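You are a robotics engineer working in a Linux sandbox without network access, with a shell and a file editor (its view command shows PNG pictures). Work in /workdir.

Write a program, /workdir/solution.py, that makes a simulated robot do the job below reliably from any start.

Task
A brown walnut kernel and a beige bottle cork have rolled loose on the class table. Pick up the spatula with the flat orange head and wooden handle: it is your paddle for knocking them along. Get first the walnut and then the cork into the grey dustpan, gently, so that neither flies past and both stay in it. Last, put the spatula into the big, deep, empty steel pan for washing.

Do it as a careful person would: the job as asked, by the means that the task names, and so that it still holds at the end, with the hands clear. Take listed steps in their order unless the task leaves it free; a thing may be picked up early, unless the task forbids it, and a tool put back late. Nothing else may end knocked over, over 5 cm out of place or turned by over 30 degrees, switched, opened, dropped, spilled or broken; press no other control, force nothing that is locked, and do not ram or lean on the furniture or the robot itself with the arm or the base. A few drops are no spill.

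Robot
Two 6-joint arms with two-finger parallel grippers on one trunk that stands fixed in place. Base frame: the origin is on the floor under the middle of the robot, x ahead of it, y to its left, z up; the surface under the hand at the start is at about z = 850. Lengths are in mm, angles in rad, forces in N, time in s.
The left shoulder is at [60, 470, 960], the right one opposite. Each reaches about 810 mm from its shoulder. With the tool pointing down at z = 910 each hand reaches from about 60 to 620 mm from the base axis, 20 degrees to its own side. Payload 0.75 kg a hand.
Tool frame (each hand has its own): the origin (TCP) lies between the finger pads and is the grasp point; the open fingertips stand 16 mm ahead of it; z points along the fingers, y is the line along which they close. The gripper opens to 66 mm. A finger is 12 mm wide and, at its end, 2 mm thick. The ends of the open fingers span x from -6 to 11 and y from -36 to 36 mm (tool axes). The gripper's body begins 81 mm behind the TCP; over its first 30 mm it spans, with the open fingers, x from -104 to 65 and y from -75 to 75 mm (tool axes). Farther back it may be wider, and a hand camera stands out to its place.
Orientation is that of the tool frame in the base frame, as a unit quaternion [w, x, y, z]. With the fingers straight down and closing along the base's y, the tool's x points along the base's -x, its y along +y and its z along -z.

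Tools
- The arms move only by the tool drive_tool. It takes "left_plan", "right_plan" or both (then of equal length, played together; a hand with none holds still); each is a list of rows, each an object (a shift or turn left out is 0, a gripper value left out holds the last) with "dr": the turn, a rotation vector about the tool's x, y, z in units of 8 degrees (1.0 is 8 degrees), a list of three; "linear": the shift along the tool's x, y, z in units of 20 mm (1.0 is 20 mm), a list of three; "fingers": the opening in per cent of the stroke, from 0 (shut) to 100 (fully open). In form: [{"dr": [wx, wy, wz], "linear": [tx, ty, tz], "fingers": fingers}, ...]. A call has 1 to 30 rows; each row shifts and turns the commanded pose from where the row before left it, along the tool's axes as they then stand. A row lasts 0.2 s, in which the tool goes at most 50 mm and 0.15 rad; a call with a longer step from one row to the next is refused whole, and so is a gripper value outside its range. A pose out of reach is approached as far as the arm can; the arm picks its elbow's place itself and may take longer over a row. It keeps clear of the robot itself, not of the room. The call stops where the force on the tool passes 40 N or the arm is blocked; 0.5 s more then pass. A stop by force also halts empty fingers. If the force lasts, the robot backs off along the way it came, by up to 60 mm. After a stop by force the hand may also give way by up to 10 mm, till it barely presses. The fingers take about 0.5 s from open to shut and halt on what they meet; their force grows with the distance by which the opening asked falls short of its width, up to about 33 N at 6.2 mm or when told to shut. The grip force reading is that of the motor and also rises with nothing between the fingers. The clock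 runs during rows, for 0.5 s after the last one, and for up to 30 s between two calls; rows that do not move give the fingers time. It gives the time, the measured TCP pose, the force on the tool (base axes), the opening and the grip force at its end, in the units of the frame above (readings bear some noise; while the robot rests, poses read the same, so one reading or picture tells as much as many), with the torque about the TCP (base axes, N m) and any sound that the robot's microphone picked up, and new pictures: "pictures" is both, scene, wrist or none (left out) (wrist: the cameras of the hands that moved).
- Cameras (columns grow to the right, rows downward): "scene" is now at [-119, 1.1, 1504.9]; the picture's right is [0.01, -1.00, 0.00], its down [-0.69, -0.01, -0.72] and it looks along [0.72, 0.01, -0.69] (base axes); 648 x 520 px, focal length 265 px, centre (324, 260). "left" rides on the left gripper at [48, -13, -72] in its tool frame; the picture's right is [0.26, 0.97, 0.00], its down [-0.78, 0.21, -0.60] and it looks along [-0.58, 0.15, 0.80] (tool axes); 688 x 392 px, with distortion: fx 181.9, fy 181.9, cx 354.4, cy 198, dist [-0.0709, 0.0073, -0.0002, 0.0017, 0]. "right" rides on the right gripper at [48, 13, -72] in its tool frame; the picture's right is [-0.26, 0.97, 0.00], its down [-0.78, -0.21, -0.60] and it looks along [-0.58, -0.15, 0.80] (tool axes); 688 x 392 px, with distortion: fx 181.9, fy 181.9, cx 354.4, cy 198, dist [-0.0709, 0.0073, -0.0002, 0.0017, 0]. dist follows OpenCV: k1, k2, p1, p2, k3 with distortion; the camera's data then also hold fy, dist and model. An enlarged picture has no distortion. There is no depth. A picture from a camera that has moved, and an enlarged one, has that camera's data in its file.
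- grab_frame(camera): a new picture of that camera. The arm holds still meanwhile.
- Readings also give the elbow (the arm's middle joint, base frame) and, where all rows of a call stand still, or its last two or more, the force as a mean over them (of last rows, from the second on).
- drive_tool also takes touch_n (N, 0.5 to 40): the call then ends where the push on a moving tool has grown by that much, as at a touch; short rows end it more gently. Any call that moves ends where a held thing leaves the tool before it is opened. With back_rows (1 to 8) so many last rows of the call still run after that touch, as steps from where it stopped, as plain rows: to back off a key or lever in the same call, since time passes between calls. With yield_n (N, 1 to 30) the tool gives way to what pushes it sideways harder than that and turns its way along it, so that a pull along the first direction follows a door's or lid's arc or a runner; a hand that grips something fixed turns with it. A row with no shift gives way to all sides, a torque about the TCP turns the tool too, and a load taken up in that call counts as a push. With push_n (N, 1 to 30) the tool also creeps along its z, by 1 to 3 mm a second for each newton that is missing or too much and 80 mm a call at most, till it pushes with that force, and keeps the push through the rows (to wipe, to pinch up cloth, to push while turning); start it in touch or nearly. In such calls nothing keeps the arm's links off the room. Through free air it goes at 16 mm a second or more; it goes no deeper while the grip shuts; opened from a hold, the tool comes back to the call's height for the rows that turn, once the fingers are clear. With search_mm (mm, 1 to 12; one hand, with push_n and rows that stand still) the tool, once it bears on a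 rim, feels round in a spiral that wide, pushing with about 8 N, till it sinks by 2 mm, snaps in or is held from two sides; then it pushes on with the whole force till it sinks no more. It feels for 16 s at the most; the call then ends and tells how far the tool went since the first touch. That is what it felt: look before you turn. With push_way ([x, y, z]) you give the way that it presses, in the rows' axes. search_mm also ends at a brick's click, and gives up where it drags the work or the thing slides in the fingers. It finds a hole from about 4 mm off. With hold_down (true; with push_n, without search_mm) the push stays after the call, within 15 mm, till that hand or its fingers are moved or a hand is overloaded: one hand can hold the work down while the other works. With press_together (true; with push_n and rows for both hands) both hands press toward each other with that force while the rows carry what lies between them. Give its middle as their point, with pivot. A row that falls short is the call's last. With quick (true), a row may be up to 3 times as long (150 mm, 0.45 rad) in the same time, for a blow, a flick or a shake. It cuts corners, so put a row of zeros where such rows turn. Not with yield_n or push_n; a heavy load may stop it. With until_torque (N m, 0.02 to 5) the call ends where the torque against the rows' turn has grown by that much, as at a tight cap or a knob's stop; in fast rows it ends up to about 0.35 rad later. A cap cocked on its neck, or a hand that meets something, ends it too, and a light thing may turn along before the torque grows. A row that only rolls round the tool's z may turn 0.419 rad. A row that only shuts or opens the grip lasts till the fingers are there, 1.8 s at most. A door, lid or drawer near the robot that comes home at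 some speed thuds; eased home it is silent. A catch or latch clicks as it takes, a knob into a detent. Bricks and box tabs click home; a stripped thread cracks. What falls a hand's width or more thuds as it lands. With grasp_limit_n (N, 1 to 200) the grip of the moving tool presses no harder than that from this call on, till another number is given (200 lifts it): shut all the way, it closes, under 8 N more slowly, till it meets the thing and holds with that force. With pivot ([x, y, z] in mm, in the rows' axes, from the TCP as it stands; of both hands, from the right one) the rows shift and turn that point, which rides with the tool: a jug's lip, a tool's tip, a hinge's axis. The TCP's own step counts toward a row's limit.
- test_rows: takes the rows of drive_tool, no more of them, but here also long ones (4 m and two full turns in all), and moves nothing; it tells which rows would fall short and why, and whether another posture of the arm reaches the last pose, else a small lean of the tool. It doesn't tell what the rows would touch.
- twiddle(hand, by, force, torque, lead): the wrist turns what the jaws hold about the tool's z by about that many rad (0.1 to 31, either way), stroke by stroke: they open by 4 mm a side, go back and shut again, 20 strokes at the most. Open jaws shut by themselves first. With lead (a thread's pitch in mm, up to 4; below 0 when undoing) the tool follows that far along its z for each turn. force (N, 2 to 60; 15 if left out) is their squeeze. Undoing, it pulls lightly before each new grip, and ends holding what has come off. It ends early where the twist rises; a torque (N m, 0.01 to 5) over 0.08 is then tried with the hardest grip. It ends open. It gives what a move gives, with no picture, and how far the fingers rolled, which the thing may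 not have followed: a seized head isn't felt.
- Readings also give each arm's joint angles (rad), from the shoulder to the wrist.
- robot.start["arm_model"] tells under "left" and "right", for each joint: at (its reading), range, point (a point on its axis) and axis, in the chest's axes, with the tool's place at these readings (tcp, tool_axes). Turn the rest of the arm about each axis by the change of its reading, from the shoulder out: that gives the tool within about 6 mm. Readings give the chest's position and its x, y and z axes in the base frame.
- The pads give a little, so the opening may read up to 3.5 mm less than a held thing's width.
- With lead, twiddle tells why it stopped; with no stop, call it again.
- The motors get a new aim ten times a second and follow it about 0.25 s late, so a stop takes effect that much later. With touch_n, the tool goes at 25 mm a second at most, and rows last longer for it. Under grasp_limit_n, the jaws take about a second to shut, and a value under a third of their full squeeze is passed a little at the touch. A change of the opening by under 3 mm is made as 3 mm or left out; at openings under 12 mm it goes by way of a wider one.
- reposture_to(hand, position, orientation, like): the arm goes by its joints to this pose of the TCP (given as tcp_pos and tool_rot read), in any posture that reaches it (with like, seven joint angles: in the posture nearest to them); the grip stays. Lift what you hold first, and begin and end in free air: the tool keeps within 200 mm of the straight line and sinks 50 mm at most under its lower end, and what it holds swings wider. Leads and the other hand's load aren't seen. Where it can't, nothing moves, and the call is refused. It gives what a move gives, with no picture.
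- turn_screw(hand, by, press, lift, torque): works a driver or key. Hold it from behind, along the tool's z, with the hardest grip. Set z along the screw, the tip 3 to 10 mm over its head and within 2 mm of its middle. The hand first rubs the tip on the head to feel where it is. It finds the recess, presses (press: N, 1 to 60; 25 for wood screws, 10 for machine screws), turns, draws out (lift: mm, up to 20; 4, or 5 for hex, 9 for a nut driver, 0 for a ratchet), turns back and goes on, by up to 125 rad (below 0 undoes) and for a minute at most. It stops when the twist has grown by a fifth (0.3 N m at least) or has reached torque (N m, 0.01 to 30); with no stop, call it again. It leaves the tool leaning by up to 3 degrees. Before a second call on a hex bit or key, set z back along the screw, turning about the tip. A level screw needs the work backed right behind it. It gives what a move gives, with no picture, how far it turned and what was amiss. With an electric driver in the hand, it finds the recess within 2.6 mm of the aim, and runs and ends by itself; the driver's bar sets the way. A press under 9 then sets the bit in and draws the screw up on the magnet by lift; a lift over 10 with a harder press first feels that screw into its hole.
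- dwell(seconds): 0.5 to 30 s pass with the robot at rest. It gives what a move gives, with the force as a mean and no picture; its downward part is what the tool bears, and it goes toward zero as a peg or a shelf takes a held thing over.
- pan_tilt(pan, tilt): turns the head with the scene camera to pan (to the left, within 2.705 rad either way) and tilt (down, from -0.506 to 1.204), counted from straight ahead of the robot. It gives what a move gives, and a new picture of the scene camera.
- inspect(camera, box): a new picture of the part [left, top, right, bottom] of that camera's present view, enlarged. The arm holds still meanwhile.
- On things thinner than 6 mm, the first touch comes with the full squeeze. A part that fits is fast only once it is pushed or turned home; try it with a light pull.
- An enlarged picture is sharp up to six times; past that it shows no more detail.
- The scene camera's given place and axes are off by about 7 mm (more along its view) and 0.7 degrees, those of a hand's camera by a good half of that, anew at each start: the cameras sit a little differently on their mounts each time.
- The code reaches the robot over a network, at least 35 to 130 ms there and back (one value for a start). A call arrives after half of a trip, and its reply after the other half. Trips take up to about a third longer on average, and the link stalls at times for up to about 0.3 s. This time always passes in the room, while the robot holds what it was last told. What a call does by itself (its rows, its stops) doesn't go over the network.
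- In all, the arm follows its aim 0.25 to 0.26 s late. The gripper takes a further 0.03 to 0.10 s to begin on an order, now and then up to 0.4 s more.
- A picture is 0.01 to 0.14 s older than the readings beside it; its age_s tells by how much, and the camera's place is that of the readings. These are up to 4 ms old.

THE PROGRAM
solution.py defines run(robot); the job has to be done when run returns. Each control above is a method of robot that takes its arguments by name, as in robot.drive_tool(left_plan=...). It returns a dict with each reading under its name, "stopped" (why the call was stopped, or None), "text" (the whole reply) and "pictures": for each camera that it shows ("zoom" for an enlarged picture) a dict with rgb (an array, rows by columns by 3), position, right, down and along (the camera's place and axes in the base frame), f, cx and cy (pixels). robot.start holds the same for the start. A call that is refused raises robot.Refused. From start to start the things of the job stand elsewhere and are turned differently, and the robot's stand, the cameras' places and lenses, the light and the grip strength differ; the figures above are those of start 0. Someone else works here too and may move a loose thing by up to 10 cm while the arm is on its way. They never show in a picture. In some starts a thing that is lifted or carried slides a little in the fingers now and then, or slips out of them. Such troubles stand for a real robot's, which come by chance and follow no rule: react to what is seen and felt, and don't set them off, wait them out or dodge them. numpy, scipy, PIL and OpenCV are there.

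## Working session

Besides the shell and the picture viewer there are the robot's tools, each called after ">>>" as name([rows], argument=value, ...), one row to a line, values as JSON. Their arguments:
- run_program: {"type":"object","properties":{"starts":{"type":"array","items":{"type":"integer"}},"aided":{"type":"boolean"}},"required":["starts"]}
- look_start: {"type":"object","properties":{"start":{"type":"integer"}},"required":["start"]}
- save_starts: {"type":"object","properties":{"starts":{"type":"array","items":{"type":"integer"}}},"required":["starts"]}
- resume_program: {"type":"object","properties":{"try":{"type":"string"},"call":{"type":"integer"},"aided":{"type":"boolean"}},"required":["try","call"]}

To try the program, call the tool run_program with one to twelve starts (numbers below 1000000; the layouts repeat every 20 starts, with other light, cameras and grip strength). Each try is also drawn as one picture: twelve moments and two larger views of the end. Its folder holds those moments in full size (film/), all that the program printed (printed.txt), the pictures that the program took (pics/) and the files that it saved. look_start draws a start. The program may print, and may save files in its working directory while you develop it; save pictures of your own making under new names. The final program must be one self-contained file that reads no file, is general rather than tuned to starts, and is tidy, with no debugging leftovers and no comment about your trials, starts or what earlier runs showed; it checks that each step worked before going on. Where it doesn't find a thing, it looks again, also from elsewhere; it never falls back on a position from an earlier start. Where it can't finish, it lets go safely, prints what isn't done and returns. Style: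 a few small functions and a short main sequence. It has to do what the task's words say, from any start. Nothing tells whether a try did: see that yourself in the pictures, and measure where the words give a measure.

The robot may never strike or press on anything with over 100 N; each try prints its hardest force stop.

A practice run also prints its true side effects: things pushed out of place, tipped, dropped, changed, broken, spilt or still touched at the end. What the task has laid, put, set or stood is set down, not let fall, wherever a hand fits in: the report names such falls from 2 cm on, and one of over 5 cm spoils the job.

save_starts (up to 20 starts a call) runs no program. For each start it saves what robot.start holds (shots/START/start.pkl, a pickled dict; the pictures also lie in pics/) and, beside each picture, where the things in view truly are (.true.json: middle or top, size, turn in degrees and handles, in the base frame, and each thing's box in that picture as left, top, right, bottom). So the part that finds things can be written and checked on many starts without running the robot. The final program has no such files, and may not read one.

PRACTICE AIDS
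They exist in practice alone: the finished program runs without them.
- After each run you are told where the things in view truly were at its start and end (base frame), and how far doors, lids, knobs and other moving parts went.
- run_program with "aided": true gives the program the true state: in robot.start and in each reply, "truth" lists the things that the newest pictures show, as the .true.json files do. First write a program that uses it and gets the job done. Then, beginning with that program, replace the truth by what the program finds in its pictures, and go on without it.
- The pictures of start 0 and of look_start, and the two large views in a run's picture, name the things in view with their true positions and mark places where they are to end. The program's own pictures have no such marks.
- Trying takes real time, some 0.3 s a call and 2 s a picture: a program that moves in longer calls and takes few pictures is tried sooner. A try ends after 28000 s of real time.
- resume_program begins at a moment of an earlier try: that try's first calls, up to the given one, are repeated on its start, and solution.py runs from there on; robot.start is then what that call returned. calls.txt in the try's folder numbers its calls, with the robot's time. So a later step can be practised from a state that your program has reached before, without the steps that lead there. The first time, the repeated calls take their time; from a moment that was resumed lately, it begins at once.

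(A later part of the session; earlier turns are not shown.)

```bash
cd /workdir && cat src/b_arm.py dev/dbg.py dev/tail.py build.sh
```

```text
# ---------------------------------------------------------------- the arms

class Arm:
    """One arm, moved in true coordinates, with the friction of its joints allowed for."""

    def __init__(self, robot, side, calibration):
        self.robot, self.side, self.calibration = robot, side, calibration
        self.take(robot.start)
        tcp, axes = forward(side, self.q)
        view = View.of(robot.start["pictures"][side])
        self.mount = view.placed((view.place - tcp) @ axes, axes.T @ view.axes)
        self.lag = np.array([LAG_DOWN, LAG_UP])
        self.way, self.aim = np.zeros(6), self.q

    def take(self, reply):
        side = self.side
        rough = np.delete(reply[side + "_joint angles"], 2)
        axes = Rotation.from_quat(np.roll(reply[side + "_tool_rot"], -1)).as_matrix()
        fine = inverse(side, np.array(reply[side + "_tcp_pos"], float), axes)
        self.q = fine if np.abs(fine - rough).max() < 0.02 else rough
        self.gap, self.force = reply[side + "_finger_gap"], np.array(reply[side + "_contact_force"])
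        self.reply = reply

    def pose(self, q=None):
        offsets, _, _, base = self.calibration.arm(self.side)
        tcp, axes = forward(self.side, (self.q if q is None else q) + offsets)
        return frame(tcp + base, axes)

    def joints(self, pose):
        offsets, _, _, base = self.calibration.arm(self.side)
        return inverse(self.side, pose[..., :3, 3] - base, pose[..., :3, :3]) - offsets

    def ease(self, pose):
        """From 0 where the arm can't take a pose to 1 where its joints have plenty of room."""
        return ramp(joint_room(self.joints(pose)), rad(2), rad(14))

    def reposture(self, q):
        """Go by the joints; this also tells the motors' aim anew after a stop."""
        tcp, axes = forward(self.side, q)
        quaternion = np.roll(Rotation.from_matrix(axes).as_quat(), 1)
        self.take(self.robot.reposture_to(hand=self.side, position=tcp.tolist(), orientation=quaternion.tolist(),
                                          like=np.insert(q, 2, 0).tolist()))
        self.aim, self.way = q, np.clip((q - self.q) / rad(0.5), -1, 1)

    def follow(self, path, fingers=None):
        """Run through these joint angles, a row for each."""
        if not np.isfinite(path).all():
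            raise Trouble(f"the {self.side} arm can't reach that far")
        rows, last = [], self.q
        for q in path:
            self.way = np.clip(self.way + (q - last) / rad(0.1), -1, 1)
            aim = q - self.lag.mean(0) - self.way * (self.lag[1] - self.lag[0]) / 2
            rows += self.rows(self.aim, aim)
            self.aim, last = aim, q
        if fingers is not None:
            rows[0]["fingers"] = fingers
        for first in range(0, len(rows), 30):
            self.take(self.robot.drive_tool(**{self.side + "_plan": rows[first:first + 30]}))
            if self.reply["stopped"] or "out of reach" in self.reply["text"]:
                DEBUG('STOP', self.reply["text"])
                self.reposture(self.q)
                raise Trouble(f"the {self.side} arm was stopped")
        error = np.clip(self.q - last, -0.02, 0.02)
        DEBUG_ERR(self, last)
        self.lag[1] += 0.35 * error * (self.way > 0.9)
        self.lag[0] += 0.35 * error * (self.way < -0.9)

    def rows(self, q0, q1):
        (p0, r0), (p1, r1) = forward(self.side, q0), forward(self.side, q1)
        shift, spin = (p1 - p0) @ r0, Rotation.from_matrix(r0.T @ r1).as_rotvec()
        if norm(shift) > 49 or norm(spin) > 0.148 or np.abs(q1 - q0).max() > 0.2:
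            return self.rows(q0, (q0 + q1) / 2) + self.rows((q0 + q1) / 2, q1)
        return [{"linear": (shift / 20).tolist(), "dr": (spin / rad(8)).tolist()}]

    def line(self, goal, step=25):
        """Go straight to a pose, by about `step` mm a row."""
        start = self.pose()
        count = int(max(norm((goal - start)[:3, 3]) / step, norm((goal - start)[:3, :3]) / 0.14)) + 1
        self.follow(self.joints(between(start, goal, count)))

    def path(self, *postures):
        """Joint angles from the present ones through these postures, all joints in step."""
        path = [self.q]
        for q in postures:
            count = int(max(np.abs(q - path[-1]).sum() / 0.22, norm((self.pose(q) - self.pose(path[-1]))[:3, 3]) / 38)) + 1
            path += list(np.linspace(path[-1], q, count + 1)[1:])
        return np.array(path[1:])

    def settle(self, goal, point=np.zeros(3), within=(3, 3, 1.0)):
        """Correct the pose till this point of the tool is close enough to its place."""
        for _ in range(5):
            if np.any(np.abs(put(self.pose(), point) - put(goal, point)) > within):
                self.line(goal)

    def grip(self, fingers):
        self.take(self.robot.drive_tool(**{self.side + "_plan": [{"fingers": fingers}]}))

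    def picture(self):
        view = View.of(self.robot.grab_frame(camera=self.side)["pictures"][self.side])
        return view.placed(self.mount.place, self.mount.axes)


class Head:
    """The scene camera, held still over the table."""

    def __init__(self, robot, calibration):
        self.robot, self.calibration = robot, calibration
        self.aims = cycle([(0.0, 0.85), (0.12, 0.78), (-0.12, 0.92)])
        self.turn()

    def turn(self):
        pan, tilt = next(self.aims)
        self.wide = View.of(self.robot.pan_tilt(pan=pan, tilt=tilt)["pictures"]["scene"])

    def enlarge(self, middle, f):
        half = np.array([324, 260]) * self.wide.f / f
        middle = np.clip(middle, half, np.array([648, 520]) - half)
        box = np.round(np.r_[middle - half, middle + half]).astype(int).tolist()
        return View.of(self.robot.inspect(camera="scene", box=box)["pictures"]["zoom"])

    def look_at(self, point, f=1400):
        return self.calibration.head(self.enlarge(self.calibration.head(self.wide).pixels(point), f))

    def survey(self, f=800):
        """The whole work place in one picture, joined from two enlarged ones; not yet calibrated."""
        joined = View(None, self.wide.place, self.wide.axes, f, np.array([630.0, 255.0]))
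        points = joined.place + 1000 * joined.rays(1260, 510)
        left, right = (self.enlarge(self.wide.pixels(points[255, column]), f).sample(points) for column in (315, 945))
        gain = left[:, 625:635].mean((0, 1)) / right[:, 625:635].mean((0, 1))
        joined.rgb = np.hstack([left[:, :630], np.clip(right[:, 630:] * gain, 0, 255).astype(np.uint8)])
        return joined
import pickle as _pk, time as _time, traceback as _tb
np.set_printoptions(precision=1, suppress=True, linewidth=190)
_LOG=[]; _OUT=[]; _T0=_time.time(); _TRUTH={}; _ST={'clock':0,'n':0,'pics':0}
def DEBUG(*a):
    s='%4.0f %4.0f #%d '%(_time.time()-_T0,_ST['clock'],_ST['n'])+' '.join(str(round(float(x),2) if isinstance(x,(float,np.floating)) else x) for x in a)
    if globals().get('ECHO'): print(s[13:])
    else:
        with open('debug.txt','a') as f: f.write(s+'\n')
def KEEP(tag,**k): _LOG.append((tag,dict(k,T=dict(_TRUTH),n=_ST['n'])))
def DUMP():
    _pk.dump(_LOG,open('log.pkl','wb'))
def DEBUG_ERR(arm,last): pass
def _yaw(P): return round(float(np.degrees(np.arctan2(P[1,0],P[0,0]))))
def _t(n): 
    t=_TRUTH.get(n); return '' if t is None else '(%d %d %d y%d t%d)'%(*t['centre'][:2],t['centre'][2]-851,t['yaw'],t['tilt'])
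def DEBUG_SCENE(job):
    s=job.scene; KEEP('scene',v=vars(job.overview),x=job.calibration.x.copy(),s=dict(vars(s)),held=None if not job.holder else job.holder.pose()@job.seat)
    DEBUG('SCENE dp',put(s.dustpan,np.array([171.5,0,0]))[:2],_yaw(s.dustpan),_t('dustpan'),'pan',s.pan[:2,3],_yaw(s.pan),_t('deep steel pan'),'sp',None if s.spatula is None else (put(s.spatula,np.array([-117.5,0,0]))[:2],_yaw(s.spatula)),_t('dough spatula'))
    DEBUG('      ',*[x for n,m in (('walnut','walnut kernel'),('cork','bottle cork')) for x in (n,None if s.things[n] is None else '%s in dp %s'%(s.things[n][:2],put(inv(s.dustpan),s.things[n])[:2]),_t(m))])
def _seat(seat): 
    S=(PAD-seat[:3,3])@seat[:3,:3]; return 'angle %.1f pad %s'%(np.degrees(np.arctan2(-seat[0,0],seat[2,0])),S)
def DEBUG_SEAT(job,view):
    KEEP('seat',v=vars(view),x=job.calibration.x.copy(),side=job.holder.side,q=job.holder.q,seat=job.seat,before=job.first_seat); DEBUG('seat',_seat(job.seat),'gap',job.holder.gap)
def DEBUG_VIEW(tag,sight,solids,*a):
    im=sight.view.rgb[...,::-1].copy()
    for s in solids: cv2.polylines(im,[sight.hull(s).round().astype(np.int32)],True,(0,255,0),1)
    cv2.imwrite('dv_%03d_%s.png'%(_ST['n'],tag),im); KEEP('view_'+tag,v=vars(sight.view),solids=solids); DEBUG(tag,*a)
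def DEBUG_TRUTH(job,tag,*a):
    if not _TRUTH: return
    if tag in('down','flicked','release'):
        p=job.left.pose()[:3,3] if job.holder is not job.right else job.right.pose()[:3,3]
        job.left.robot.grab_frame(camera=(job.holder or job.left).side)
    out=[]
    if job.holder:
        W=job.holder.pose()@job.seat; t=_TRUTH['dough spatula']
        out=['tip',W[:2,3],'low %.1f true %.0f'%(put(W,bar(-235,0,52,8,0,0))[:,2].min()-TABLE,t['foot_top_z'][0]-TABLE),'cerr',put(W,np.array([-117.5,0,0]))-t['centre']]
    DEBUG('   ',tag,*a,*out,'W',_t('walnut kernel'),'C',_t('bottle cork'),'D',_t('dustpan'))
class _Spy:
    def __init__(s,r): s._r=r; s.start=r.start; s.Refused=r.Refused; s._see(r.start)
    def _see(s,r):
        for t in r.get('truth') or []: _TRUTH[t['name']]=t
        _ST['clock']=r.get('clock',_ST['clock'])
    def __getattr__(s,k):
        def f(**a):
            _ST['n']+=1; r=getattr(s._r,k)(**a); s._see(r)
            for l in r['text'].split('\n'):
                if 'sound' in l.lower() or 'heard' in l.lower(): DEBUG('SOUND',l[:150])
            return r
        return f
_run=run
def run(robot):
    try: _run(_Spy(robot))
    except Exception: DEBUG('CRASH',_tb.format_exc()); raise
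    finally: DEBUG('END real %.0f'%(_time.time()-_T0)); DUMP()
#!/bin/bash
cd /workdir; cat src/a_geom.py dev/dbg.py src/b_arm.py src/c_fit.py src/d_plan.py src/e_job.py $1 dev/tail.py > solution.py; python3 -c "exec(open('solution.py').read())"
```

```bash
cd /workdir && cat src/c_fit.py
```

```text
# ---------------------------------------------------------------- shapes

def bar(start, end, width, thickness, height=0.0, bevel=1.5):
    """Corners of a bevelled box along x."""
    signs = np.array(list(product((-1, 1), repeat=3)))
    half = np.array([end - start, width, thickness]) / 2
    return np.vstack([signs * (half - bevel * (1 - keep)) for keep in np.eye(3)]) + [(start + end) / 2, 0, height]


def dashes(*paths, count=12):
    """Short pieces (pairs of points) of these polylines."""
    points = [np.linspace(a, b, count + 1) for path in paths for a, b in zip(path[:-1], path[1:])]
    return np.concatenate([np.stack([p[:-1], p[1:]], 1) for p in points])


# The spatula's frame: origin at the middle of the head's front edge, x from handle to head, z off its flat.
HANDLE, BLADE = bar(-235, -76, 15, 9), bar(-80, 0, 52, 8)
BLADE_EDGES = dashes([(-80, 8, 3), (-80, 26, 3), (0, 26, 3), (0, -26, 3), (-80, -26, 3), (-80, -8, 3)])
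# The dustpan's frame: origin on the table under the middle of the lip's edge, x inward. The pan's: under its middle.
DUSTPAN_EDGES = dashes([(0, -120, 0), (0, 120, 0)], [(45, -120, 5), (45, 120, 5)],
                       [(14, -120, 7), (162, -120, 49), (212, -120, 49), (212, 120, 49), (162, 120, 49), (14, 120, 7)])
PAN_EDGES = dashes(*([(x, y, 100), (-x, y, 100), (-x, -y, 100), (x, -y, 100), (x, y, 100)] for x, y in ((129.5, 97), (124.5, 92))))
PAD = np.array([6.0, 0, 12])                    # where the fingers pinch, in the tool frame
DUSTPAN, PAN = np.vstack([*DUSTPAN_EDGES, bar(0, 212, 240, 4, 2)]), bar(-132, 132, 200, 100, 50)


# ---------------------------------------------------------------- finding things in pictures

def climb(score, start, steps, finest=0.03):
    """The parameters near the start that score best."""
    x, steps = np.array(start, float), np.array(steps, float)
    for size in (1.0, 0.3):
        simplex = np.vstack([np.zeros(len(x)), size * np.eye(len(x))])
        x = x + steps * minimize(lambda z: -score(x + steps * z), simplex[0], method="Nelder-Mead",
                                 options={"initial_simplex": simplex, "xatol": finest, "fatol": np.inf}).x
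    return x


def nudge(score, pose, size=3.0):
    """The best pose near this one, shifted and turned on the table."""
    def moved(x):
        return pose @ frame([x[0], x[1], 0], turn_z(x[2]))
    return moved(climb(lambda x: score(moved(x)), np.zeros(3), size * np.array([1, 1, 0.007])))


class Sight:
    """A view with what its pixels look like, each from 0 to 1, taking the mat's colour as the measure."""

    def __init__(self, view):
        self.view = view
        r, g, b = np.moveaxis(blur(view.rgb, 0.7), -1, 0)
        hue, saturation = np.degrees(np.arctan2(1.732 * (g - b), 2 * r - g - b)), (r - b) / (r + 5)
        mat = orange(view.rgb)
        hue, saturation, light = hue - np.median(hue[mat]), saturation / np.median(saturation[mat]), r / np.median(r[mat])
        self.brown = ramp(hue, 7, 13) * ramp(hue, 48, 38) * ramp(saturation, 0.27, 0.42) * ramp(light, 0.13, 0.22)
        self.rich, self.dark = saturation, ramp(light, 0.5, 0.33)
        self.grey = ramp(saturation, 0.45, 0.25) * (r > 0)
        self.mat = ramp(hue, 6, 3) * ramp(saturation, 0.5, 0.7) * ramp(light, 0.55, 0.7)
        self.head = ramp(hue, 1.5, 3.5) * ramp(hue, 11, 8) * ramp(saturation, 0.8, 0.9)
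        self.sums = np.pad(np.cumsum(2 * self.brown - 1 + 0.9 * self.dark * (1 - self.brown), 1), ((0, 0), (1, 0)))
        self.slopes = [np.dstack(np.gradient(blur(np.log(view.rgb + 15.0), s) * s, axis=(1, 0))) for s in (2.5, 1.3)]

    def hull(self, corners):
        """The outline of a convex solid in the picture."""
        pixels = self.view.pixels(corners).astype(np.float32)
        ahead = pixels[:, 0] > -5000
        return cv2.convexHull(pixels[ahead] if ahead.any() else pixels)[:, 0]

    def area(self, corners):
        return cv2.contourArea(self.hull(corners)) + 1

    def wood(self, corners):
        """Wooden pixels less other pixels within the outline."""
        hull = self.hull(corners)
        edges = np.roll(hull, -1, 0) - hull
        x, y = (hull + edges * ((np.arange(24) + 0.5) / 24)[:, None, None]).T
        return ndimage.map_coordinates(self.sums, [y, x + 0.5], order=1, mode="nearest").mean(1) @ edges[:, 1]

    def edges(self, pieces, fine=True):
        """How much the picture changes across these pieces of line."""
        along = np.diff(self.view.pixels(pieces), axis=1)[:, 0]
        along /= norm(along, axis=1, keepdims=True) + 1e-9
        slope = self.view.sample(pieces.mean(1), self.slopes[fine])
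        across = norm(slope[:, :3] * along[:, 1:] - slope[:, 3:] * along[:, :1], axis=1)
        return np.mean(across / (across + 0.2))

    def outline(self, pieces, pose):
        """The pose near this one at which the pieces lie on edges."""
        def rough(p):
            return self.edges(put(p, pieces), False)
        pose = max((pose @ frame([x, y, 0], turn_z(a)) for x, y, a in product(*np.outer([3, 4, 0.015], np.arange(-3, 4)))), key=rough)
        return nudge(lambda p: self.edges(put(p, pieces)), nudge(rough, pose), 1.5)

    def outside(self, corners, margin):
        """A picture that is 1 but for the outline of a convex solid."""
        mask, hull = np.ones(self.brown.shape, np.float32), self.hull(corners).astype(np.int32)
        return cv2.polylines(cv2.fillConvexPoly(mask, hull, 0), [hull], True, 0, 2 * margin)

    def search(self, height, span, boxes):
        """The flat pose at which the boxes (picture, from x, to x, width) sum up highest."""
        grid = table_grid(np.arange(-140.0, 1240, 3), self.view.place[1] + np.arange(-690.0, 690, 3))
        tops = [self.view.sample(grid + UP * height, box[0]) for box in boxes]
        tops.append(np.where((grid[..., 0] > span[0]) & (grid[..., 0] < span[1]), 0.0, -9.0))
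        boxes, size, found = boxes + [(None, -2, 2, 3)], grid.shape[:2], []
        for degrees in range(0, 360, 4):
            spin = cv2.getRotationMatrix2D((230, 230), -degrees, 1)
            score = sum(np.roll(cv2.blur(cv2.warpAffine(top, spin, size), (round(width / 3), round((end - start) / 3))),
                                -round((start + end) / 6), 0) for top, (_, start, end, width) in zip(tops, boxes))
            i, j = np.unravel_index(score.argmax(), size)
            place = grid[230, 230] + turn_z(rad(degrees)) @ [3 * i - 690, 3 * j - 690, 0]
            found.append((score[i, j], frame(place, turn_z(rad(degrees)))))
        return max(found, key=lambda f: f[0])[1]


def mat_edges(sight):
    """The near and the far edge of the mat."""
    xs = np.arange(150.0, 950, 2)
    rows = sight.view.sample(table_grid(xs, np.arange(-250.0, 400, 5)), sight.mat).mean(1) > 0.15
    runs = ndimage.label(ndimage.binary_closing(rows, iterations=4))[0]
    return xs[runs == np.bincount(runs, runs > 0).argmax()][[0, -1]]


def find_dustpan(sight, span):
    """By its black lip with the grey floor behind it."""
    pose = sight.search(5, span, [(sight.dark, 0, 45, 240), (-0.7 * sight.dark, -30, 125, 270), (sight.grey, 45, 200, 240),
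                                     (-0.5 * sight.grey, 0, 200, 300)])
    pose = sight.outline(DUSTPAN_EDGES, pose)
    DEBUG('dustpan', sight.edges(put(pose, DUSTPAN_EDGES)))
    if sight.edges(put(pose, DUSTPAN_EDGES)) < 0.38:
        raise Trouble("the dustpan wasn't found")
    return pose


def find_pan(sight, span, dustpan):
    """By its rim around a grey opening."""
    grey = sight.grey * sight.outside(put(dustpan, DUSTPAN), 3)
    change = norm(sight.slopes[1], axis=-1)
    change = change / (change + 0.2)
    pose = sight.search(100, span, [(grey, -123, 123, 183), (-0.4 * grey, -150, 150, 237),
                                       (8 * change, -135, 135, 207), (-6.45 * change, -123, 123, 183)])
    pose = sight.outline(PAN_EDGES, pose)
    DEBUG('pan', sight.edges(put(pose, PAN_EDGES)))
    if sight.edges(put(pose, PAN_EDGES)) < 0.28:
        raise Trouble("the steel pan wasn't found")
    return pose


def fit_spatula(sight, pose):
    """The lying spatula near this pose, and how well it matches, up to about 1."""
    def score(p):
        head = sight.view.sample(put(p, BLADE_EDGES[:, 0] * 0.7 - [12, 0, 0]), sight.head).mean()
        return 0.4 * sight.wood(put(p, HANDLE)) / size + 0.6 * sight.edges(put(p, BLADE_EDGES)) + 0.3 * head
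    size = sight.area(put(pose, HANDLE))
    pose = nudge(score, pose, 4)
    DEBUG('fit', np.round([sight.wood(put(pose, HANDLE)) / size, sight.edges(put(pose, BLADE_EDGES)), sight.view.sample(put(pose, BLADE_EDGES[:, 0] * 0.7 - [12, 0, 0]), sight.head).mean()], 2).tolist())
    return score(pose), pose


def find_spatula(sight, span, pan):
    """By its straight wooden handle, with the head at one end of it; None if it doesn't lie on the table."""
    brown = sight.brown * sight.outside(put(pan, PAN), 1)
    middle = sight.search(4.5, span, [(brown, -78, 78, 15), (-brown, -96, 96, 57)])
    fits = [fit_spatula(sight, middle @ frame([155 * way, 0, 4.5], turn_z(np.pi * (way < 0)))) for way in (1, -1)]
    match, pose = max(fits, key=lambda fit: fit[0])
    return pose if match > 0.55 and span[0] < put(pose, HANDLE)[:, 0].mean() < span[1] else None


def find_things(sight, near, far, dustpan, hidden):
    """Where the walnut (small, rich brown) and the cork (pale brown) lie; None for one that doesn't show.

    Bare steel mirrors brown things, so a patch counts less if neither mat nor dustpan lies around it.
    """
    grid, eye = table_grid(np.arange(near - 45, far + 20), np.arange(-450.0, 600), 10), sight.view.place
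    brown = blur(sight.view.sample(grid, sight.brown * np.prod([sight.outside(solid, 6) for solid in hidden], 0)), 3)
    rich = sight.view.sample(grid, sight.rich)
    ground = sight.view.sample(grid, np.maximum(sight.mat, 1 - sight.outside(put(dustpan, DUSTPAN), 12)))
    ground = np.maximum(ground, 0.65 * (grid[..., 0] < near)) * (grid[..., 0] < far - 25)
    patches = ndimage.label(brown > 0.45)[0]
    rings = ndimage.maximum_filter(patches, 19) * (ndimage.maximum_filter(patches, 7) == 0)
    things, least = {"walnut": None, "cork": None}, {"walnut": 3.6, "cork": 3.6}
    for number in np.unique(patches[brown > 0.75]):
        patch = patches == number
        ray = grid[patch].mean(0) - eye
        slant, richness = norm(ray[:2] / ray[2]), rich[patch & (brown > 0.75)].mean()
        bare = 1 - ground[rings == number].sum() / (np.sum(rings == number) + 1)
        misfits = {"walnut": norm([np.log(patch.sum() / (260 + 110 * slant)) / 0.28, (richness - 0.95) / 0.07, bare / 0.15]),
                   "cork": norm([np.log(patch.sum() / (280 + 560 * slant)) / 0.28, (richness - 0.66) / 0.08, bare / 0.15])}
        name = min(misfits, key=misfits.get)
        DEBUG('things', name, patch.sum(), richness, bare, misfits[name]) if misfits[name] < 4.5 else None
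        if misfits[name] < least[name]:
            things[name], least[name] = lifted(meet(eye, ray, HEIGHT[name] / 2)), misfits[name]
            if name == "cork" and things["walnut"] is None and patch.sum() > 420 + 700 * slant:     # the two may touch
                things["walnut"] = lifted(grid.reshape(-1, 3)[blur(patch * (rich - 0.75), 6).argmax()])
    return things


def straightened(view):
    """The middle of a hand camera's view, without distortion."""
    straight = View(None, view.place, view.axes, 260, np.array([200.0, 330]))
    straight.rgb = view.sample(view.place + straight.rays(400, 480))
    return straight


def drooped(seat, angle):
    """The spatula's pose in the tool frame once its head has sunk by this angle about the finger pads."""
    pad = put(inv(seat), PAD)
    return seat @ frame(pad, turn_y(angle)) @ frame(-pad)


def find_seat(view, seat):
    """How the spatula has slid from this seat in the fingers and how far it droops, from a view in the tool frame.

    A spatula that doesn't show hangs down behind the fingers.
    """
    sight, pad = Sight(straightened(view)), put(inv(seat), PAD)
    sight.sums *= 1 + 4 * ramp(np.arange(len(sight.sums)) - sight.view.pixels(PAD)[1], 20, 80)[:, None]   # the far end shows small

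    def slid(x):
        return seat @ frame(pad, turn_z(x[4])) @ frame(x[1:4] - pad)

    def score(x):
        doubt = x / [1, 1.0, 0.3, 0.3, 0.017]
        return sight.wood(put(drooped(slid(x), x[0]), HANDLE)) - doubt @ doubt

    starts = sorted(np.outer(rad(np.arange(-16, 45, 2)), [1, 0, 0, 0, 0]), key=score)[-2:]
    x = max((climb(score, x, [0.04, 3, 1, 1, 0.02]) for x in starts), key=score)
    shaft = put(drooped(slid(x), x[0]), np.outer(np.linspace(-135, -85, 20), [1, 0, 0]))
    match = sight.view.sample(shaft, sight.brown).mean()
    DEBUG('seat fit', np.degrees(x[0]), x[1:4], np.degrees(x[4]), 'match', match)
    return (slid(x), x[0]) if match > 0.6 and norm(x[2:4]) < 7 else (seat, rad(40))


class Scene:
    """Where everything stands in an overview. `held` is the spatula's pose if a hand has it."""

    def __init__(self, view, held):
        sight = Sight(view)
        self.near, self.far = mat_edges(sight)
        self.dustpan = find_dustpan(sight, (self.near - 60, self.far))
        self.pan = find_pan(sight, (self.near, self.far), self.dustpan)
        self.home, self.spatula, self.things = self.dustpan, None, {"walnut": None, "cork": None}
        self.add(sight, held)

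    def add(self, sight, held):
        """Fill in the loose things that are still missing."""
        if held is None and self.spatula is None:
            self.spatula = find_spatula(sight, (self.near - 50, self.far - 60), self.pan)
        spatula = self.spatula if held is None else held
        hidden = [put(self.pan, PAN)] + ([] if spatula is None else [put(spatula, HANDLE), put(spatula, BLADE)])
        found = find_things(sight, self.near, self.far, self.dustpan, hidden)
        self.things = {name: found[name] if place is None else place for name, place in self.things.items()}

    def swept(self, name):
        """Whether this thing lies well inside the dustpan."""
        if self.things[name] is None:
            return False
        x, y, _ = put(inv(self.dustpan), self.things[name])
        return 72 < x < 212 and abs(y) < 120

    def changed(self, sight, held):
        """Whether a later picture shows the mat where something stood."""
        mat = sight.mat * (1 if held is None else sight.outside(put(held, BLADE), 8))
        square = np.array(list(product(np.linspace(-1, 1, 15), np.linspace(-1, 1, 15), [0])))
        tops = [(put(self.dustpan, square * [95, 108, 0] + [106, 0, 5]), 0.06), (put(self.pan, square * [120, 86, 0] + 100 * UP), 0.06)]
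        tops += [(place + 4 * square + HEIGHT[name] / 2 * UP, 0.7) for name, place in self.things.items() if place is not None]
        DEBUG('bared', [round(float(sight.view.sample(points, mat).mean()), 2) for points, limit in tops])
        return any(sight.view.sample(points, mat).mean() > limit for points, limit in tops)

    def obstacles(self):
        """Upright boxes (pose, from corner, to corner, rounding), by name."""
        base, d = frame(TABLE * UP), self.dustpan
        boxes = {name: [(frame(place), (0, 0, 0), (0, 0, HEIGHT[name] - RADIUS[name]), RADIUS[name])]
                 for name, place in self.things.items() if place is not None}
        boxes["walls"] = [(d, (x, y, 0), (212, y, top), 2) for y in (-120, 120) for x, top in ((0, 22), (70, 48))]
        boxes["walls"].append((d, (212, -120, 0), (212, 120, 48), 2))
        boxes["grip"] = [(d, (212, 0, 0), (330, 0, 52), 13)]
        boxes["pan"] = [(self.pan, (-130, -97, 0), (130, 97, 100), 0)]
        boxes["room"] = [(base, (self.far + 45, -2000, 0), (2000, 2000, 140), 0), (base, (0, -150, 0), (130, 150, 800), 0),
                         (base, (0, -600, 0), (110, 600, 200), 0), (base, (0, -2000, 0), (2000, -620, 80), 0)]
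        return boxes

    def clearance(self, points, *but):
        """How far these points are from the nearest obstacle, but for the named ones."""
        least = np.inf
        for pose, low, high, rounding in sum((boxes for name, boxes in self.obstacles().items() if name not in but), []):
            local = put(inv(pose), points)
            least = np.minimum(least, norm(local - np.clip(local, low, high), axis=-1) - rounding)
        return least
```

```bash
cd /workdir && cat src/d_plan.py
```

```text
# ---------------------------------------------------------------- planning grasps

HOVER = 50.0
BODY = np.array([(x, y, -81.0) for x in np.linspace(-104, 65, 7) for y in np.linspace(-75, 75, 6)]
                + [(x, y, -200.0) for x in (-45, 45) for y in (-45, 45)])
GRIPPER = np.vstack([BODY, [(x, y * (24 + 45 * s), 16 - 97 * s) for x in (-6, 11) for y in (-1, 1) for s in (0, 0.2, 0.45, 0.7)]])
SPATULA = np.array([(x, 0.0, 0.0) for x in range(-235, -80, 25)] + [(x, y, 0) for x in (-80, -40, 0) for y in (-26, 0, 26)])
ABOUT = frame(0 * UP, turn_z(np.pi))


def grasp(x, degrees, height, backward=False):
    """The tool's pose on a level bar along x: pinching at x, fingertips at this height, sloping down toward +x or -x."""
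    angle = rad(degrees)
    pad = [x, 0, height + 4 * np.sin(angle) + 5 * np.cos(angle)]
    return frame(pad, turn_z(np.pi * backward) @ turn_y(np.pi / 2 + angle)) @ frame(-PAD)


def choices(places, angles, height, ways=(False,)):
    """Grasps, and how welcome each is: the first place and the first angle most."""
    options = list(product(enumerate(places), enumerate(angles), ways))
    return (np.array([grasp(x, angle, height, way) for (_, x), (_, angle), way in options]),
            np.array([0.9 ** (i + j) for (i, _), (j, _), _ in options]))


TO_SWEEP = choices([-190], [70, 62, 54], -3)
TO_WASH = choices([-190], [90], -3)
TO_CARRY = choices([-110, -140, -175], [90, 75, 60, 45], -3, (False, True))
TO_SLIDE = choices([280, 255, 305], [90, 75, 60, 45], 38, (False, True))


def freedom(arm, scene, tool, *but):
    """From 0 to 1: how well the arm can come down on these poses of the tool, clear of everything."""
    clear = np.minimum(scene.clearance(put(tool, GRIPPER), *but).min(-1), put(tool, BODY)[..., 2].min(-1) - TABLE)
    return np.minimum(np.minimum(arm.ease(tool), arm.ease(raised(tool, HOVER))), ramp(clear, 1, 18))


def best_grasp(arm, scene, poses, options, *but):
    """The grasp that suits a thing best at all of these poses, and its worth."""
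    grasps, welcome = options
    worth = welcome * np.min([freedom(arm, scene, pose @ grasps, *but) for pose in poses], 0)
    return grasps[worth.argmax()], worth.max()


def resting_places(scene, taker, options):
    """Free places on the mat at which this arm could well take up the spatula, and their worth."""
    middles = table_grid(np.arange(scene.near + 40, 600, 35), np.arange(-210.0, 250, 35), 4.5).reshape(-1, 1, 3)
    places = (frame(middles, turn_z(rad(np.arange(0, 360, 15)))) @ frame([117.5, 0, 0])).reshape(-1, 4, 4)
    outline = put(places, SPATULA)
    room = [scene.clearance(outline)] + [(np.abs(put(inv(d), outline) - [106, 0, 0]) - [106, 120, 99]).max(-1) for d in (scene.dustpan, scene.home)]
    worth = ramp(np.min(room, (0, 2)), 10, 45) * ramp(outline[..., 0].min(-1) - scene.near, -15, 15)
    places, worth = places[worth > 0], worth[worth > 0]
    worth *= np.max([welcome * freedom(taker, scene, places @ g) for g, welcome in zip(*options)], 0)
    return places[worth > 0.4 * worth.max()], worth[worth > 0.4 * worth.max()]


def plan_relay(scene, carriers, taker, options):
    """Who lays the spatula where, so that the taker can get it: (arm, grasp, place).

    `carriers` lists (arm, grasp, worth) for the ways in which it is or can be held now.
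    """
    places, worth = resting_places(scene, taker, options)
    plans = []
    for arm, tool, welcome in carriers:
        total = welcome * worth * freedom(arm, scene, places @ tool)
        total /= 1 + norm(arm.joints(places @ tool) - arm.q, axis=1).clip(0, 9) / 40
        plans += [(np.nanmax(total), arm, tool, places[np.nanargmax(total)])] if np.any(total > 0) else []
    if not plans:
        raise Trouble("there is no way to pass the spatula to the other hand")
    DEBUG('relay', max(plans, key=lambda plan: plan[0])[0])
    return max(plans, key=lambda plan: plan[0])[1:]


def place_in_pan(arm, scene, seat):
    """The spatula's pose lying aslant in the pan that the arm reaches best."""
    places = scene.pan @ frame(7 * UP, turn_z(rad([31, -31, 149, -149]))) @ frame([113, 0, 0])
    ease = np.minimum(arm.ease(places @ inv(seat)), arm.ease(raised(places @ inv(seat), 120)))
    DEBUG('pan ease', ease)
    if ease.max() == 0:
        raise Trouble("the steel pan is out of reach")
    return places[ease.argmax()]


# ---------------------------------------------------------------- planning pushes

NEVER = 3000.0
STEPS = [step for step in product(range(-2, 3), repeat=2) if np.gcd(*step) == 1]
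RUN_UP = 13.0                                   # the blade comes down this far behind a thing


def shifted(array, by):
    return np.roll(array, -np.round(by).astype(int), (0, 1))


def plan_push(arm, seat, scene, name):
    """The cheapest series of straight pushes that gets a thing into the dustpan, searched on a 10 mm grid.

    The right arm only brings it to where the left one works well.
    Gives its cost and its first push: the spatula's pose as it comes down, the direction and the stroke.
    """
    axes, radius = scene.dustpan[:3, :3], RADIUS[name]
    thing = put(inv(scene.dustpan), scene.things[name])
    home = 40 + np.round(thing[:2] / 20).astype(int).clip(-30, 30)
    local = table_grid(*(thing[k] + 2.5 * (np.arange(320) - 4 * home[k]) for k in (0, 1)), -TABLE)
    fine = put(scene.dustpan, local)
    fixed, higher = (scene.clearance(fine + h * UP, *scene.things) for h in (8, 45))
    loose = scene.clearance(fine + 8 * UP, name)
    cells, (x, y) = fine[::4, ::4], np.moveaxis(local[::4, ::4, :2], -1, 0)
    on_lip = (x > -radius - 8) & (x < 80) & (np.abs(y) < 125)
    rough = 1 + 8 * ramp(fixed[::4, ::4] - radius, 18, -2) ** 2 + 5 * ramp(loose[::4, ::4] - radius, 8, -8)
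    rough += 8 * ramp(cells[..., 0] - scene.near, 25, -5) + NEVER * (cells[..., 0] < scene.near - 35)
    rough[:2] = rough[:, :2] = NEVER
    pushes = []
    for step in STEPS:
        way, stride = np.array(step) / norm(step), 10 * norm(step)
        across, direction = np.array([-way[1], way[0]]), axes[:, :2] @ way
        going = rough + on_lip * (1 - way[0]) * (12 + 12 * (x > 0))

        def room(field, behind, aside):
            return np.min([shifted(field, ((aside + w) * across - behind * way) / 2.5)[::4, ::4] for w in np.linspace(-26, 26, 5)], 0) - 4

        options, costs = [], []
        for aside, slant in product((0, -10, 10, -19, 19), (0, 15, -10, 30)):
            back = radius + 4 + RUN_UP
            landing = np.minimum(room(loose, back, aside), room(higher, back + 37 * np.tan(rad(slant)), aside))
            passing = room(fixed, radius + 4, aside)
            for facing in (1, -1):
                blade = turn_z(np.arctan2(*facing * direction[1::-1])) @ turn_y(rad(90 - facing * slant))
                if aside == 0:
                    reach = arm.ease(frame(cells[::2, ::2] - (radius + 4) * direction + 35 * UP, blade) @ inv(seat))
                    reach *= put(frame(0 * UP, blade) @ inv(seat), BODY)[:, 2].min() > 103       # the hand passes over everything
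                    options.append((blade, np.kron(reach, np.ones((2, 2)))))
                ease = options[len(costs) % 8][1]
                start = 70 + 2.5 * abs(aside) + 3 * abs(slant) + 300 * ramp(landing, 14, 1) ** 2
                start += NEVER * ((landing < 1) | (shifted(ease, -1.5 * way) == 0))
                moving = going + 2 * (1 - ease) + 8 * ramp(passing, 12, 0) ** 2 + NEVER * ((passing < 0) | (ease == 0))
                lengths = np.arange(1, int(200 / stride) + 1)
                run = np.cumsum([shifted(moving, k * np.array(step)) for k in lengths], 0) * stride
                costs.append((start + run + ((lengths * stride) ** 2 / 300)[:, None, None], blade, aside))
        for k, least, best in zip(lengths, np.min([c[0] for c in costs], 0), np.argmin([c[0][:, home[0], home[1]] for c in costs], 0)):
            _, blade, aside = costs[best]
            place = cells[tuple(home)] - back * direction + aside * axes[:, :2] @ across
            pushes.append((least, k * np.array(step), (frame(place, blade), direction, RUN_UP + k * stride)))
    inside, handy = (x > 100) & (x < 170) & (np.abs(y) < 100), norm(cells - lifted([scene.near + 90, 10]), axis=-1) < 60
    onward = goal = np.where(inside if arm.side == "left" else handy, 0, NEVER)
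    for _ in range(7):
        totals = [cost + shifted(onward, by) for cost, by, _ in pushes]
        value = np.min(totals, 0).clip(0, NEVER)
        onward = np.minimum(goal, np.where(on_lip, NEVER, ndimage.uniform_filter(value, 3)))
    return value[tuple(home)], pushes[np.argmin([total[tuple(home)] for total in totals])][2]


def floor_under(scene, points):
    """The height that the blade must keep at these points to pass over the dustpan's lip and floor."""
    x, y, _ = put(inv(scene.dustpan), points).T
    return np.max(np.interp(x, [-25, -4, 38, 58, 80, 212], [0, 1.5, 7.5, 7.5, 4.5, 4.5], 0, 0) * (np.abs(y) < 125))


def plan_shift(arm, scene, name):
    """Where along its length the dustpan had best stand for sweeping; None if this thing is out of reach anyhow."""
    trial, plans = copy(scene), []
    for shift in range(0, 280, 40):
        trial.dustpan = scene.dustpan @ frame([shift, 0, 0])
        on_mat = put(trial.dustpan, np.array([212, 0, 0]))[0] > scene.near
        if shift == 0 or on_mat and best_grasp(arm, scene, [scene.dustpan, trial.dustpan], TO_SLIDE, "grip", "walls")[1] > 0.1:
            costs = {other: plan_push(arm, inv(TO_SWEEP[0][1]), trial, other)[0] for other, place in scene.things.items()
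                     if place is not None and not scene.swept(other)}
            DEBUG('shift', shift, np.round(list(costs.values())))
            if costs[name] < NEVER:
                plans.append((sum(costs.values()) + 400 * (shift > 0) + 2 * shift, trial.dustpan))
            if plans and plans[-1][0] < 800 * len(costs):
                break
    return min(plans, key=lambda plan: plan[0])[1] if plans else None
```

```bash
cd /workdir && cat src/e_job.py
```

```text
# ---------------------------------------------------------------- the job

REST = rad([-17, 0, 80, 0, 100, 73])            # hand out of the head's view, over the neighbouring mat
TOUR = rad([[48, 10, 70, 0, 100, 48], [45, 5, 92, 30, 32, 140], [48, 15, 72, -20, 65, -60]])
LOOKOUTS = np.vstack([rad([[20, 15, 65, 0, 100, 20], [45, 15, 65, 0, 100, 45], [15, 10, 70, 0, 100, 105]]), REST])
FINGERTIP = np.array([5.0, 0, 16])
GAPS = (4.0, 4.0, 1.0, 6.5, -1.0)               # under the blade's edge; the next is taken when a push achieves nothing
FLICK = ((3, 8), (9, 16), (20, 22))             # forward and up, to roll a thing over the lip's edge


def apart(a, b, middle):
    """How far two poses of a thing differ, a degree counting as 2 mm."""
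    return max(norm(put(a, middle) - put(b, middle)), 2 * np.degrees(np.arccos(np.clip(a[:3, 0] @ b[:3, 0], -1, 1))))


class Job:
    """The robot with what it knows. A step gives True if its goal is seen to be reached; else it does one thing toward it."""

    def __init__(self, robot):
        self.calibration = Calibration()
        self.arms = self.left, self.right = [Arm(robot, side, self.calibration) for side in ("left", "right")]
        self.head = Head(robot, self.calibration)
        self.scene = self.overview = self.pushed = None
        self.holder = self.first_seat = self.level = self.seat = self.droop = None
        self.inside, self.misses = {"walnut": False, "cork": False}, 0
        self.meddled = self.startled = self.washed = False

    # Looking and moving about

    def held(self):
        return self.holder.pose() @ self.seat if self.holder else None

    def park(self):
        for arm in self.arms:
            if self.scene is None:
                arm.reposture(REST)
            elif np.abs(arm.q - REST).max() > 0.1:
                self.travel(arm, REST)

    def look(self):
        """Take the hands out of the way and see how everything stands."""
        self.park()
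        self.measure_seat()
        self.overview = self.head.survey()
        try:
            scene = Scene(self.calibration.head(self.overview), self.held())
        except Trouble:
            self.head.turn()
            raise
        if self.scene:                          # the dustpan's proper place moves with it unless the robot moved it
            scene.home = self.scene.home if self.meddled else scene.dustpan @ inv(self.scene.dustpan) @ self.scene.home
        if self.pushed and scene.things[self.pushed] is not None:
            self.misses += norm(scene.things[self.pushed] - self.scene.things[self.pushed]) < 15
        self.scene, self.meddled, self.pushed = scene, False, None
        DEBUG_SCENE(self)

    def measure_seat(self):
        if self.holder and self.holder.gap < 7:
            self.holder = None
        if self.holder:
            _, tilt, shift, _ = self.calibration.arm(self.holder.side)
            view = self.holder.picture()
            self.level, self.droop = find_seat(view.placed(view.place + shift, turn(tilt) @ view.axes), self.first_seat)
            self.seat = drooped(self.level, self.droop)
            DEBUG_SEAT(self, view)

    def sight(self, arm):
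        """Take a hand picture and learn the arm's errors from it."""
        view = arm.picture()
        self.calibration.update(arm.side, arm.q, view, self.overview)
        KEEP('sight', v=vars(view), q=arm.q, side=arm.side, x=self.calibration.x.copy(), s=dict(vars(self.scene)), held=self.held())
        return Sight(straightened(self.calibration.hand(arm.side, arm.q, view)))

    def search(self, found):
        """Look down with the hands' cameras for what the head doesn't see."""
        for arm in self.arms:
            for q in LOOKOUTS:
                if not found():
                    self.travel(arm, q)
                    self.scene.add(self.sight(arm), self.held())
            self.park()
        return found()

    def travel(self, arm, q, fingers=None):
        """Swing to a posture, raising the arm on the way as far as needed."""
        if not np.isfinite(q).all():
            raise Trouble(f"the {arm.side} arm can't reach that far")
        points = np.vstack([GRIPPER, put(self.seat, SPATULA)]) if arm is self.holder else GRIPPER

        def risk(path):
            swept = put(np.array([arm.pose(step) for step in path]), points)
            room = np.minimum(self.scene.clearance(swept), swept[..., 2] - TABLE - 20).min(1)
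            return np.sum(ramp(room, 35, -5) ** 3) + len(path) / 100

        starts = [arm.q] + [start for start in arm.joints(np.array([raised(arm.pose(), h) for h in (60, 130)])) if joint_room(start) > 0]
        lifts = np.outer(rad([0, 8, 16, 24, 32]), [0, -1, 0, 0, 0, 0])
        paths = [arm.path(start, start + lift, q + lift, q) for start, lift in product(starts, lifts)]
        DEBUG('travel', arm.side, np.degrees(q).round(), round(float(min(map(risk, paths))), 2))
        arm.follow(min(paths, key=risk), fingers)

    def approach(self, arm, pose, fingers=None):
        """Go to a pose over the work and make sure that nothing was moved meanwhile. Gives the hand's sight."""
        self.travel(arm, arm.joints(pose), fingers)
        sight, glance = self.sight(arm), Sight(self.head.look_at(lifted([self.scene.near + 200, 0]), 480))
        self.startled = self.scene.changed(glance, self.held()) and not self.startled
        if self.startled:
            DEBUG_VIEW('startled', glance, [])
            raise Trouble("something was moved")
        return sight

    def calibrate(self):
        """Show each hand's camera the mat from different postures."""
        unsure = [arm for arm in self.arms if self.calibration.pictures[arm.side] < 3]
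        for arm in unsure:
            for q in TOUR:
                self.travel(arm, q)
                self.sight(arm)
            self.park()
        return not unsure

    # Taking and laying down

    def come_down(self, arm, tool, point):
        for height, step in ((25, 12), (8, 6), (0, 4)):
            arm.line(raised(tool, height), step)
        arm.settle(tool, point)

    def take_spatula(self, arm, tool):
        spatula = self.scene.spatula
        sight = self.approach(arm, raised(spatula @ tool, HOVER), fingers=65)
        _, seen = fit_spatula(sight, spatula)
        middle = put(seen, np.outer(np.arange(-225, -85, 5), [1, 0, 0]))
        wood, mat = (sight.view.sample(middle, looks).mean() for looks in (sight.brown, sight.mat))
        DEBUG_VIEW('take', sight, [put(seen, HANDLE), put(seen, BLADE)], wood, mat, (inv(spatula) @ seen)[:3, 3], apart(seen, spatula, HANDLE.mean(0)))
        if wood < 0.3 + 2 * mat or apart(seen, spatula, HANDLE.mean(0)) > 14:
            raise Trouble("the spatula isn't where it was")
        self.come_down(arm, seen @ tool, FINGERTIP)
        arm.grip(0)
        DEBUG('gripped', arm.gap, arm.reply[arm.side + '_grip_force'], (inv(seen @ tool) @ arm.pose())[:3, 3])
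        if 11 < arm.gap < 19:
            self.holder, self.droop = arm, 0.0
            self.first_seat = self.level = self.seat = inv(tool)
        else:
            arm.grip(65)
        arm.line(raised(seen @ tool, HOVER), 10)

    def lay_spatula(self, place, rise=HOVER):
        """Set the spatula down, its head first where that droops, let go and rise."""
        arm, tool, droop = self.holder, place @ inv(self.level), max(self.droop, 0)
        arc = np.array([frame(place[:3, 3] - (tool @ drooped(self.level, angle))[:3, 3]) @ tool
                        for angle in np.linspace(droop, 0, int(droop / 0.04) + 1)])
        self.approach(arm, raised(arc[0], rise))
        arm.settle(raised(arc[0], rise), FINGERTIP, (3, 3, 6))
        self.come_down(arm, arc[0], FINGERTIP)
        if len(arc) > 1:
            arm.follow(arm.joints(arc[1:]))
            arm.settle(tool, FINGERTIP)
        DEBUG_TRUTH(self, 'release')
        arm.grip(50)
        self.holder = None
        arm.line(raised(tool, rise), 12)

    def fetch(self, taker, options):
        """One step toward this arm holding the spatula with one of these grasps."""
        if self.holder:
            return self.lay_spatula(plan_relay(self.scene, [(self.holder, inv(self.level), 1)], taker, options)[2])
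        if not self.search(lambda: self.scene.spatula is not None):
            raise Trouble("the spatula wasn't found")
        tool, worth = best_grasp(taker, self.scene, [self.scene.spatula], options)
        if worth > 0.3:
            return self.take_spatula(taker, tool)
        grasps, welcome = TO_CARRY
        carriers = [(arm, tool, worth) for arm in self.arms
                    for tool, worth in zip(grasps, welcome * freedom(arm, self.scene, self.scene.spatula @ grasps)) if worth]
        arm, tool, place = plan_relay(self.scene, carriers, taker, options)
        self.take_spatula(arm, tool)
        if self.holder:
            self.lay_spatula(place)

    # The dustpan

    def slide_dustpan(self, goal):
        """Move the dustpan by its handle, unless it stands there already."""
        arm, dustpan = self.left, self.scene.dustpan
        if apart(dustpan, goal, np.array([170, 0, 0])) < 25:
            return True
        if arm is self.holder:
            return self.fetch(self.right, TO_WASH)
        tool, worth = best_grasp(arm, self.scene, [dustpan, goal], TO_SLIDE, "grip", "walls")
        if worth == 0:
            raise Trouble("the dustpan's handle is out of reach")
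        self.approach(arm, raised(dustpan @ tool, HOVER), fingers=80)
        self.meddled = True
        self.come_down(arm, dustpan @ tool, FINGERTIP)
        try:
            arm.grip(0)
            DEBUG_TRUTH(self, 'handle', arm.gap)
            count = int(norm((goal - dustpan)[:3, 3]) / 30) + 1
            for pose in between(dustpan, goal, count) if arm.gap > 12 else []:
                arm.line(pose @ tool, 6)
            DEBUG_TRUTH(self, 'slid', arm.gap)
        finally:
            arm.grip(80)
            arm.line(raised(arm.pose(), HOVER), 12)

    def restore(self):
        return self.slide_dustpan(self.scene.home)

    def dustpan_creep(self):
        """Where along its length the dustpan stands now, counted from where it stood in the overview."""
        dustpan = self.scene.dustpan
        sight, shifts = Sight(self.head.look_at(put(dustpan, np.array([100, 0, 20])))), np.arange(-6, 30, 0.25)
        return shifts[np.argmax([sight.edges(put(dustpan, DUSTPAN_EDGES + [x, 0, 0])) for x in shifts])]

    # Sweeping

    def sweep(self, name):
        scene = self.scene
        if not self.search(lambda: scene.things[name] is not None or self.inside[name]):
            raise Trouble(f"the {name} wasn't found")
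        self.inside[name] = scene.things[name] is None or scene.swept(name)
        if self.inside[name] or self.push(self.left, name):
            return self.inside[name]
        stand = plan_shift(self.left, scene, name)
        if stand is None:
            self.push(self.right, name) or self.fetch(self.right, TO_SWEEP)
        elif self.holder is self.right or self.slide_dustpan(stand):
            self.fetch(self.left, TO_SWEEP)

    def push(self, arm, name):
        """Make the next push, if this arm holds the spatula fit for it."""
        if arm is not self.holder:
            return False
        angle, lever = np.degrees(np.arccos(self.seat[2, 0])), -put(inv(self.seat), PAD)[0]
        if not (38 < angle < 85 and 165 < lever < 212):
            return False
        cost, push = plan_push(arm, self.seat, self.scene, name)
        if cost < NEVER:
            self.stroke(name, *push)
        return cost < NEVER

    def stroke(self, name, blade, way, length):
        """Bring the blade down behind a thing and push. Where it catches on the dustpan's lip, flick it over."""
        arm, scene, tip, gap = self.holder, self.scene, self.seat[:3, 3], GAPS[self.misses % len(GAPS)]

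        def tool(ahead, rise=0.0):
            edge = put(frame(way * ahead) @ blade, BLADE[BLADE[:, 0] > -2])
            return frame(way * ahead + UP * (TABLE + floor_under(scene, edge) + gap + rise - edge[:, 2].min())) @ blade @ inv(self.seat)

        def depth(ahead):
            x, y, _ = put(inv(scene.dustpan), blade[:3, 3] + way * (ahead + 4))
            return x if abs(y) < 125 and way @ scene.dustpan[:3, 0] > 0.5 else -np.inf

        DEBUG('PUSH', name, blade[:2, 3], way[:2] * 10, length, 'depth', depth(0), depth(length), 'gap', gap)
        self.approach(arm, tool(0, HOVER))
        self.meddled, self.pushed = True, name
        arm.settle(tool(0, HOVER), tip, (4, 4, 6))
        self.come_down(arm, tool(0), tip)
        DEBUG_TRUTH(self, 'down', name)
        done, creep = 0.0, self.dustpan_creep() if depth(length) > -36 else None
        while done < length:
            done = min(length, done + (6 if -42 < depth(done) < -8 else np.clip(-36 - depth(done), 6, 22) if depth(done) < -8 else 14))
            arm.line(tool(done), 6)
            caught = depth(done) > -36 and self.dustpan_creep() > creep + 1.9
            DEBUG_TRUTH(self, 'd%.0f' % max(depth(done), -999), name) if depth(done) > -36 or done == length else None
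            if caught:
                DEBUG('FLICK')
                arm.follow(arm.joints(np.array([tool(done + ahead, rise) for ahead, rise in FLICK])))
                done += FLICK[-1][0]
                DEBUG_TRUTH(self, 'flicked', name)
                break
        else:
            arm.line(tool(done - 6, 8), 6)
        arm.line(tool(done - 6, HOVER), 15)

    # The end

    def wash(self):
        if self.washed:
            return True
        if self.holder is not self.right:
            return self.fetch(self.right, TO_WASH)
        place = place_in_pan(self.right, self.scene, self.level)
        self.lay_spatula(raised(place, 6), 120)
        sight = self.sight(self.right)
        match, seen = fit_spatula(sight, place)
        DEBUG_VIEW('washed', sight, [put(seen, HANDLE), put(seen, BLADE)], match, (inv(place) @ seen)[:3, 3])
        self.washed = match > 0.5 and apart(seen, place, HANDLE.mean(0)) < 50

    def let_go(self):
        """Leave things safe: the spatula on the table, the dustpan in its place, the hands clear."""
        self.look()
        if self.holder:
            self.fetch(self.holder, TO_CARRY)
            self.look()
        self.restore()
        self.park()


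def run(robot):
    job = Job(robot)
    steps = {"calibrating the arms": job.calibrate,
             "the walnut into the dustpan": lambda: job.sweep("walnut"),
             "the cork into the dustpan": lambda: job.sweep("cork"),
             "the dustpan back in its place": job.restore,
             "the spatula into the steel pan": job.wash}
    undone, troubles = list(steps), []
    for _ in range(60):
        try:
            job.look()
            undone = list(steps)
            while undone and steps[undone[0]]():
                undone.pop(0)
            troubles = []
        except (Trouble, robot.Refused) as trouble:
            DEBUG('TROUBLE', trouble)
            troubles.append(trouble)
        if not undone or len(troubles) > 4:
            break
    if undone:
        try:
            job.let_go()
        except (Trouble, robot.Refused) as trouble:
            troubles.append(trouble)
        print("Not done:", "; ".join(undone), *(f"({trouble})" for trouble in troubles[-1:]))
```

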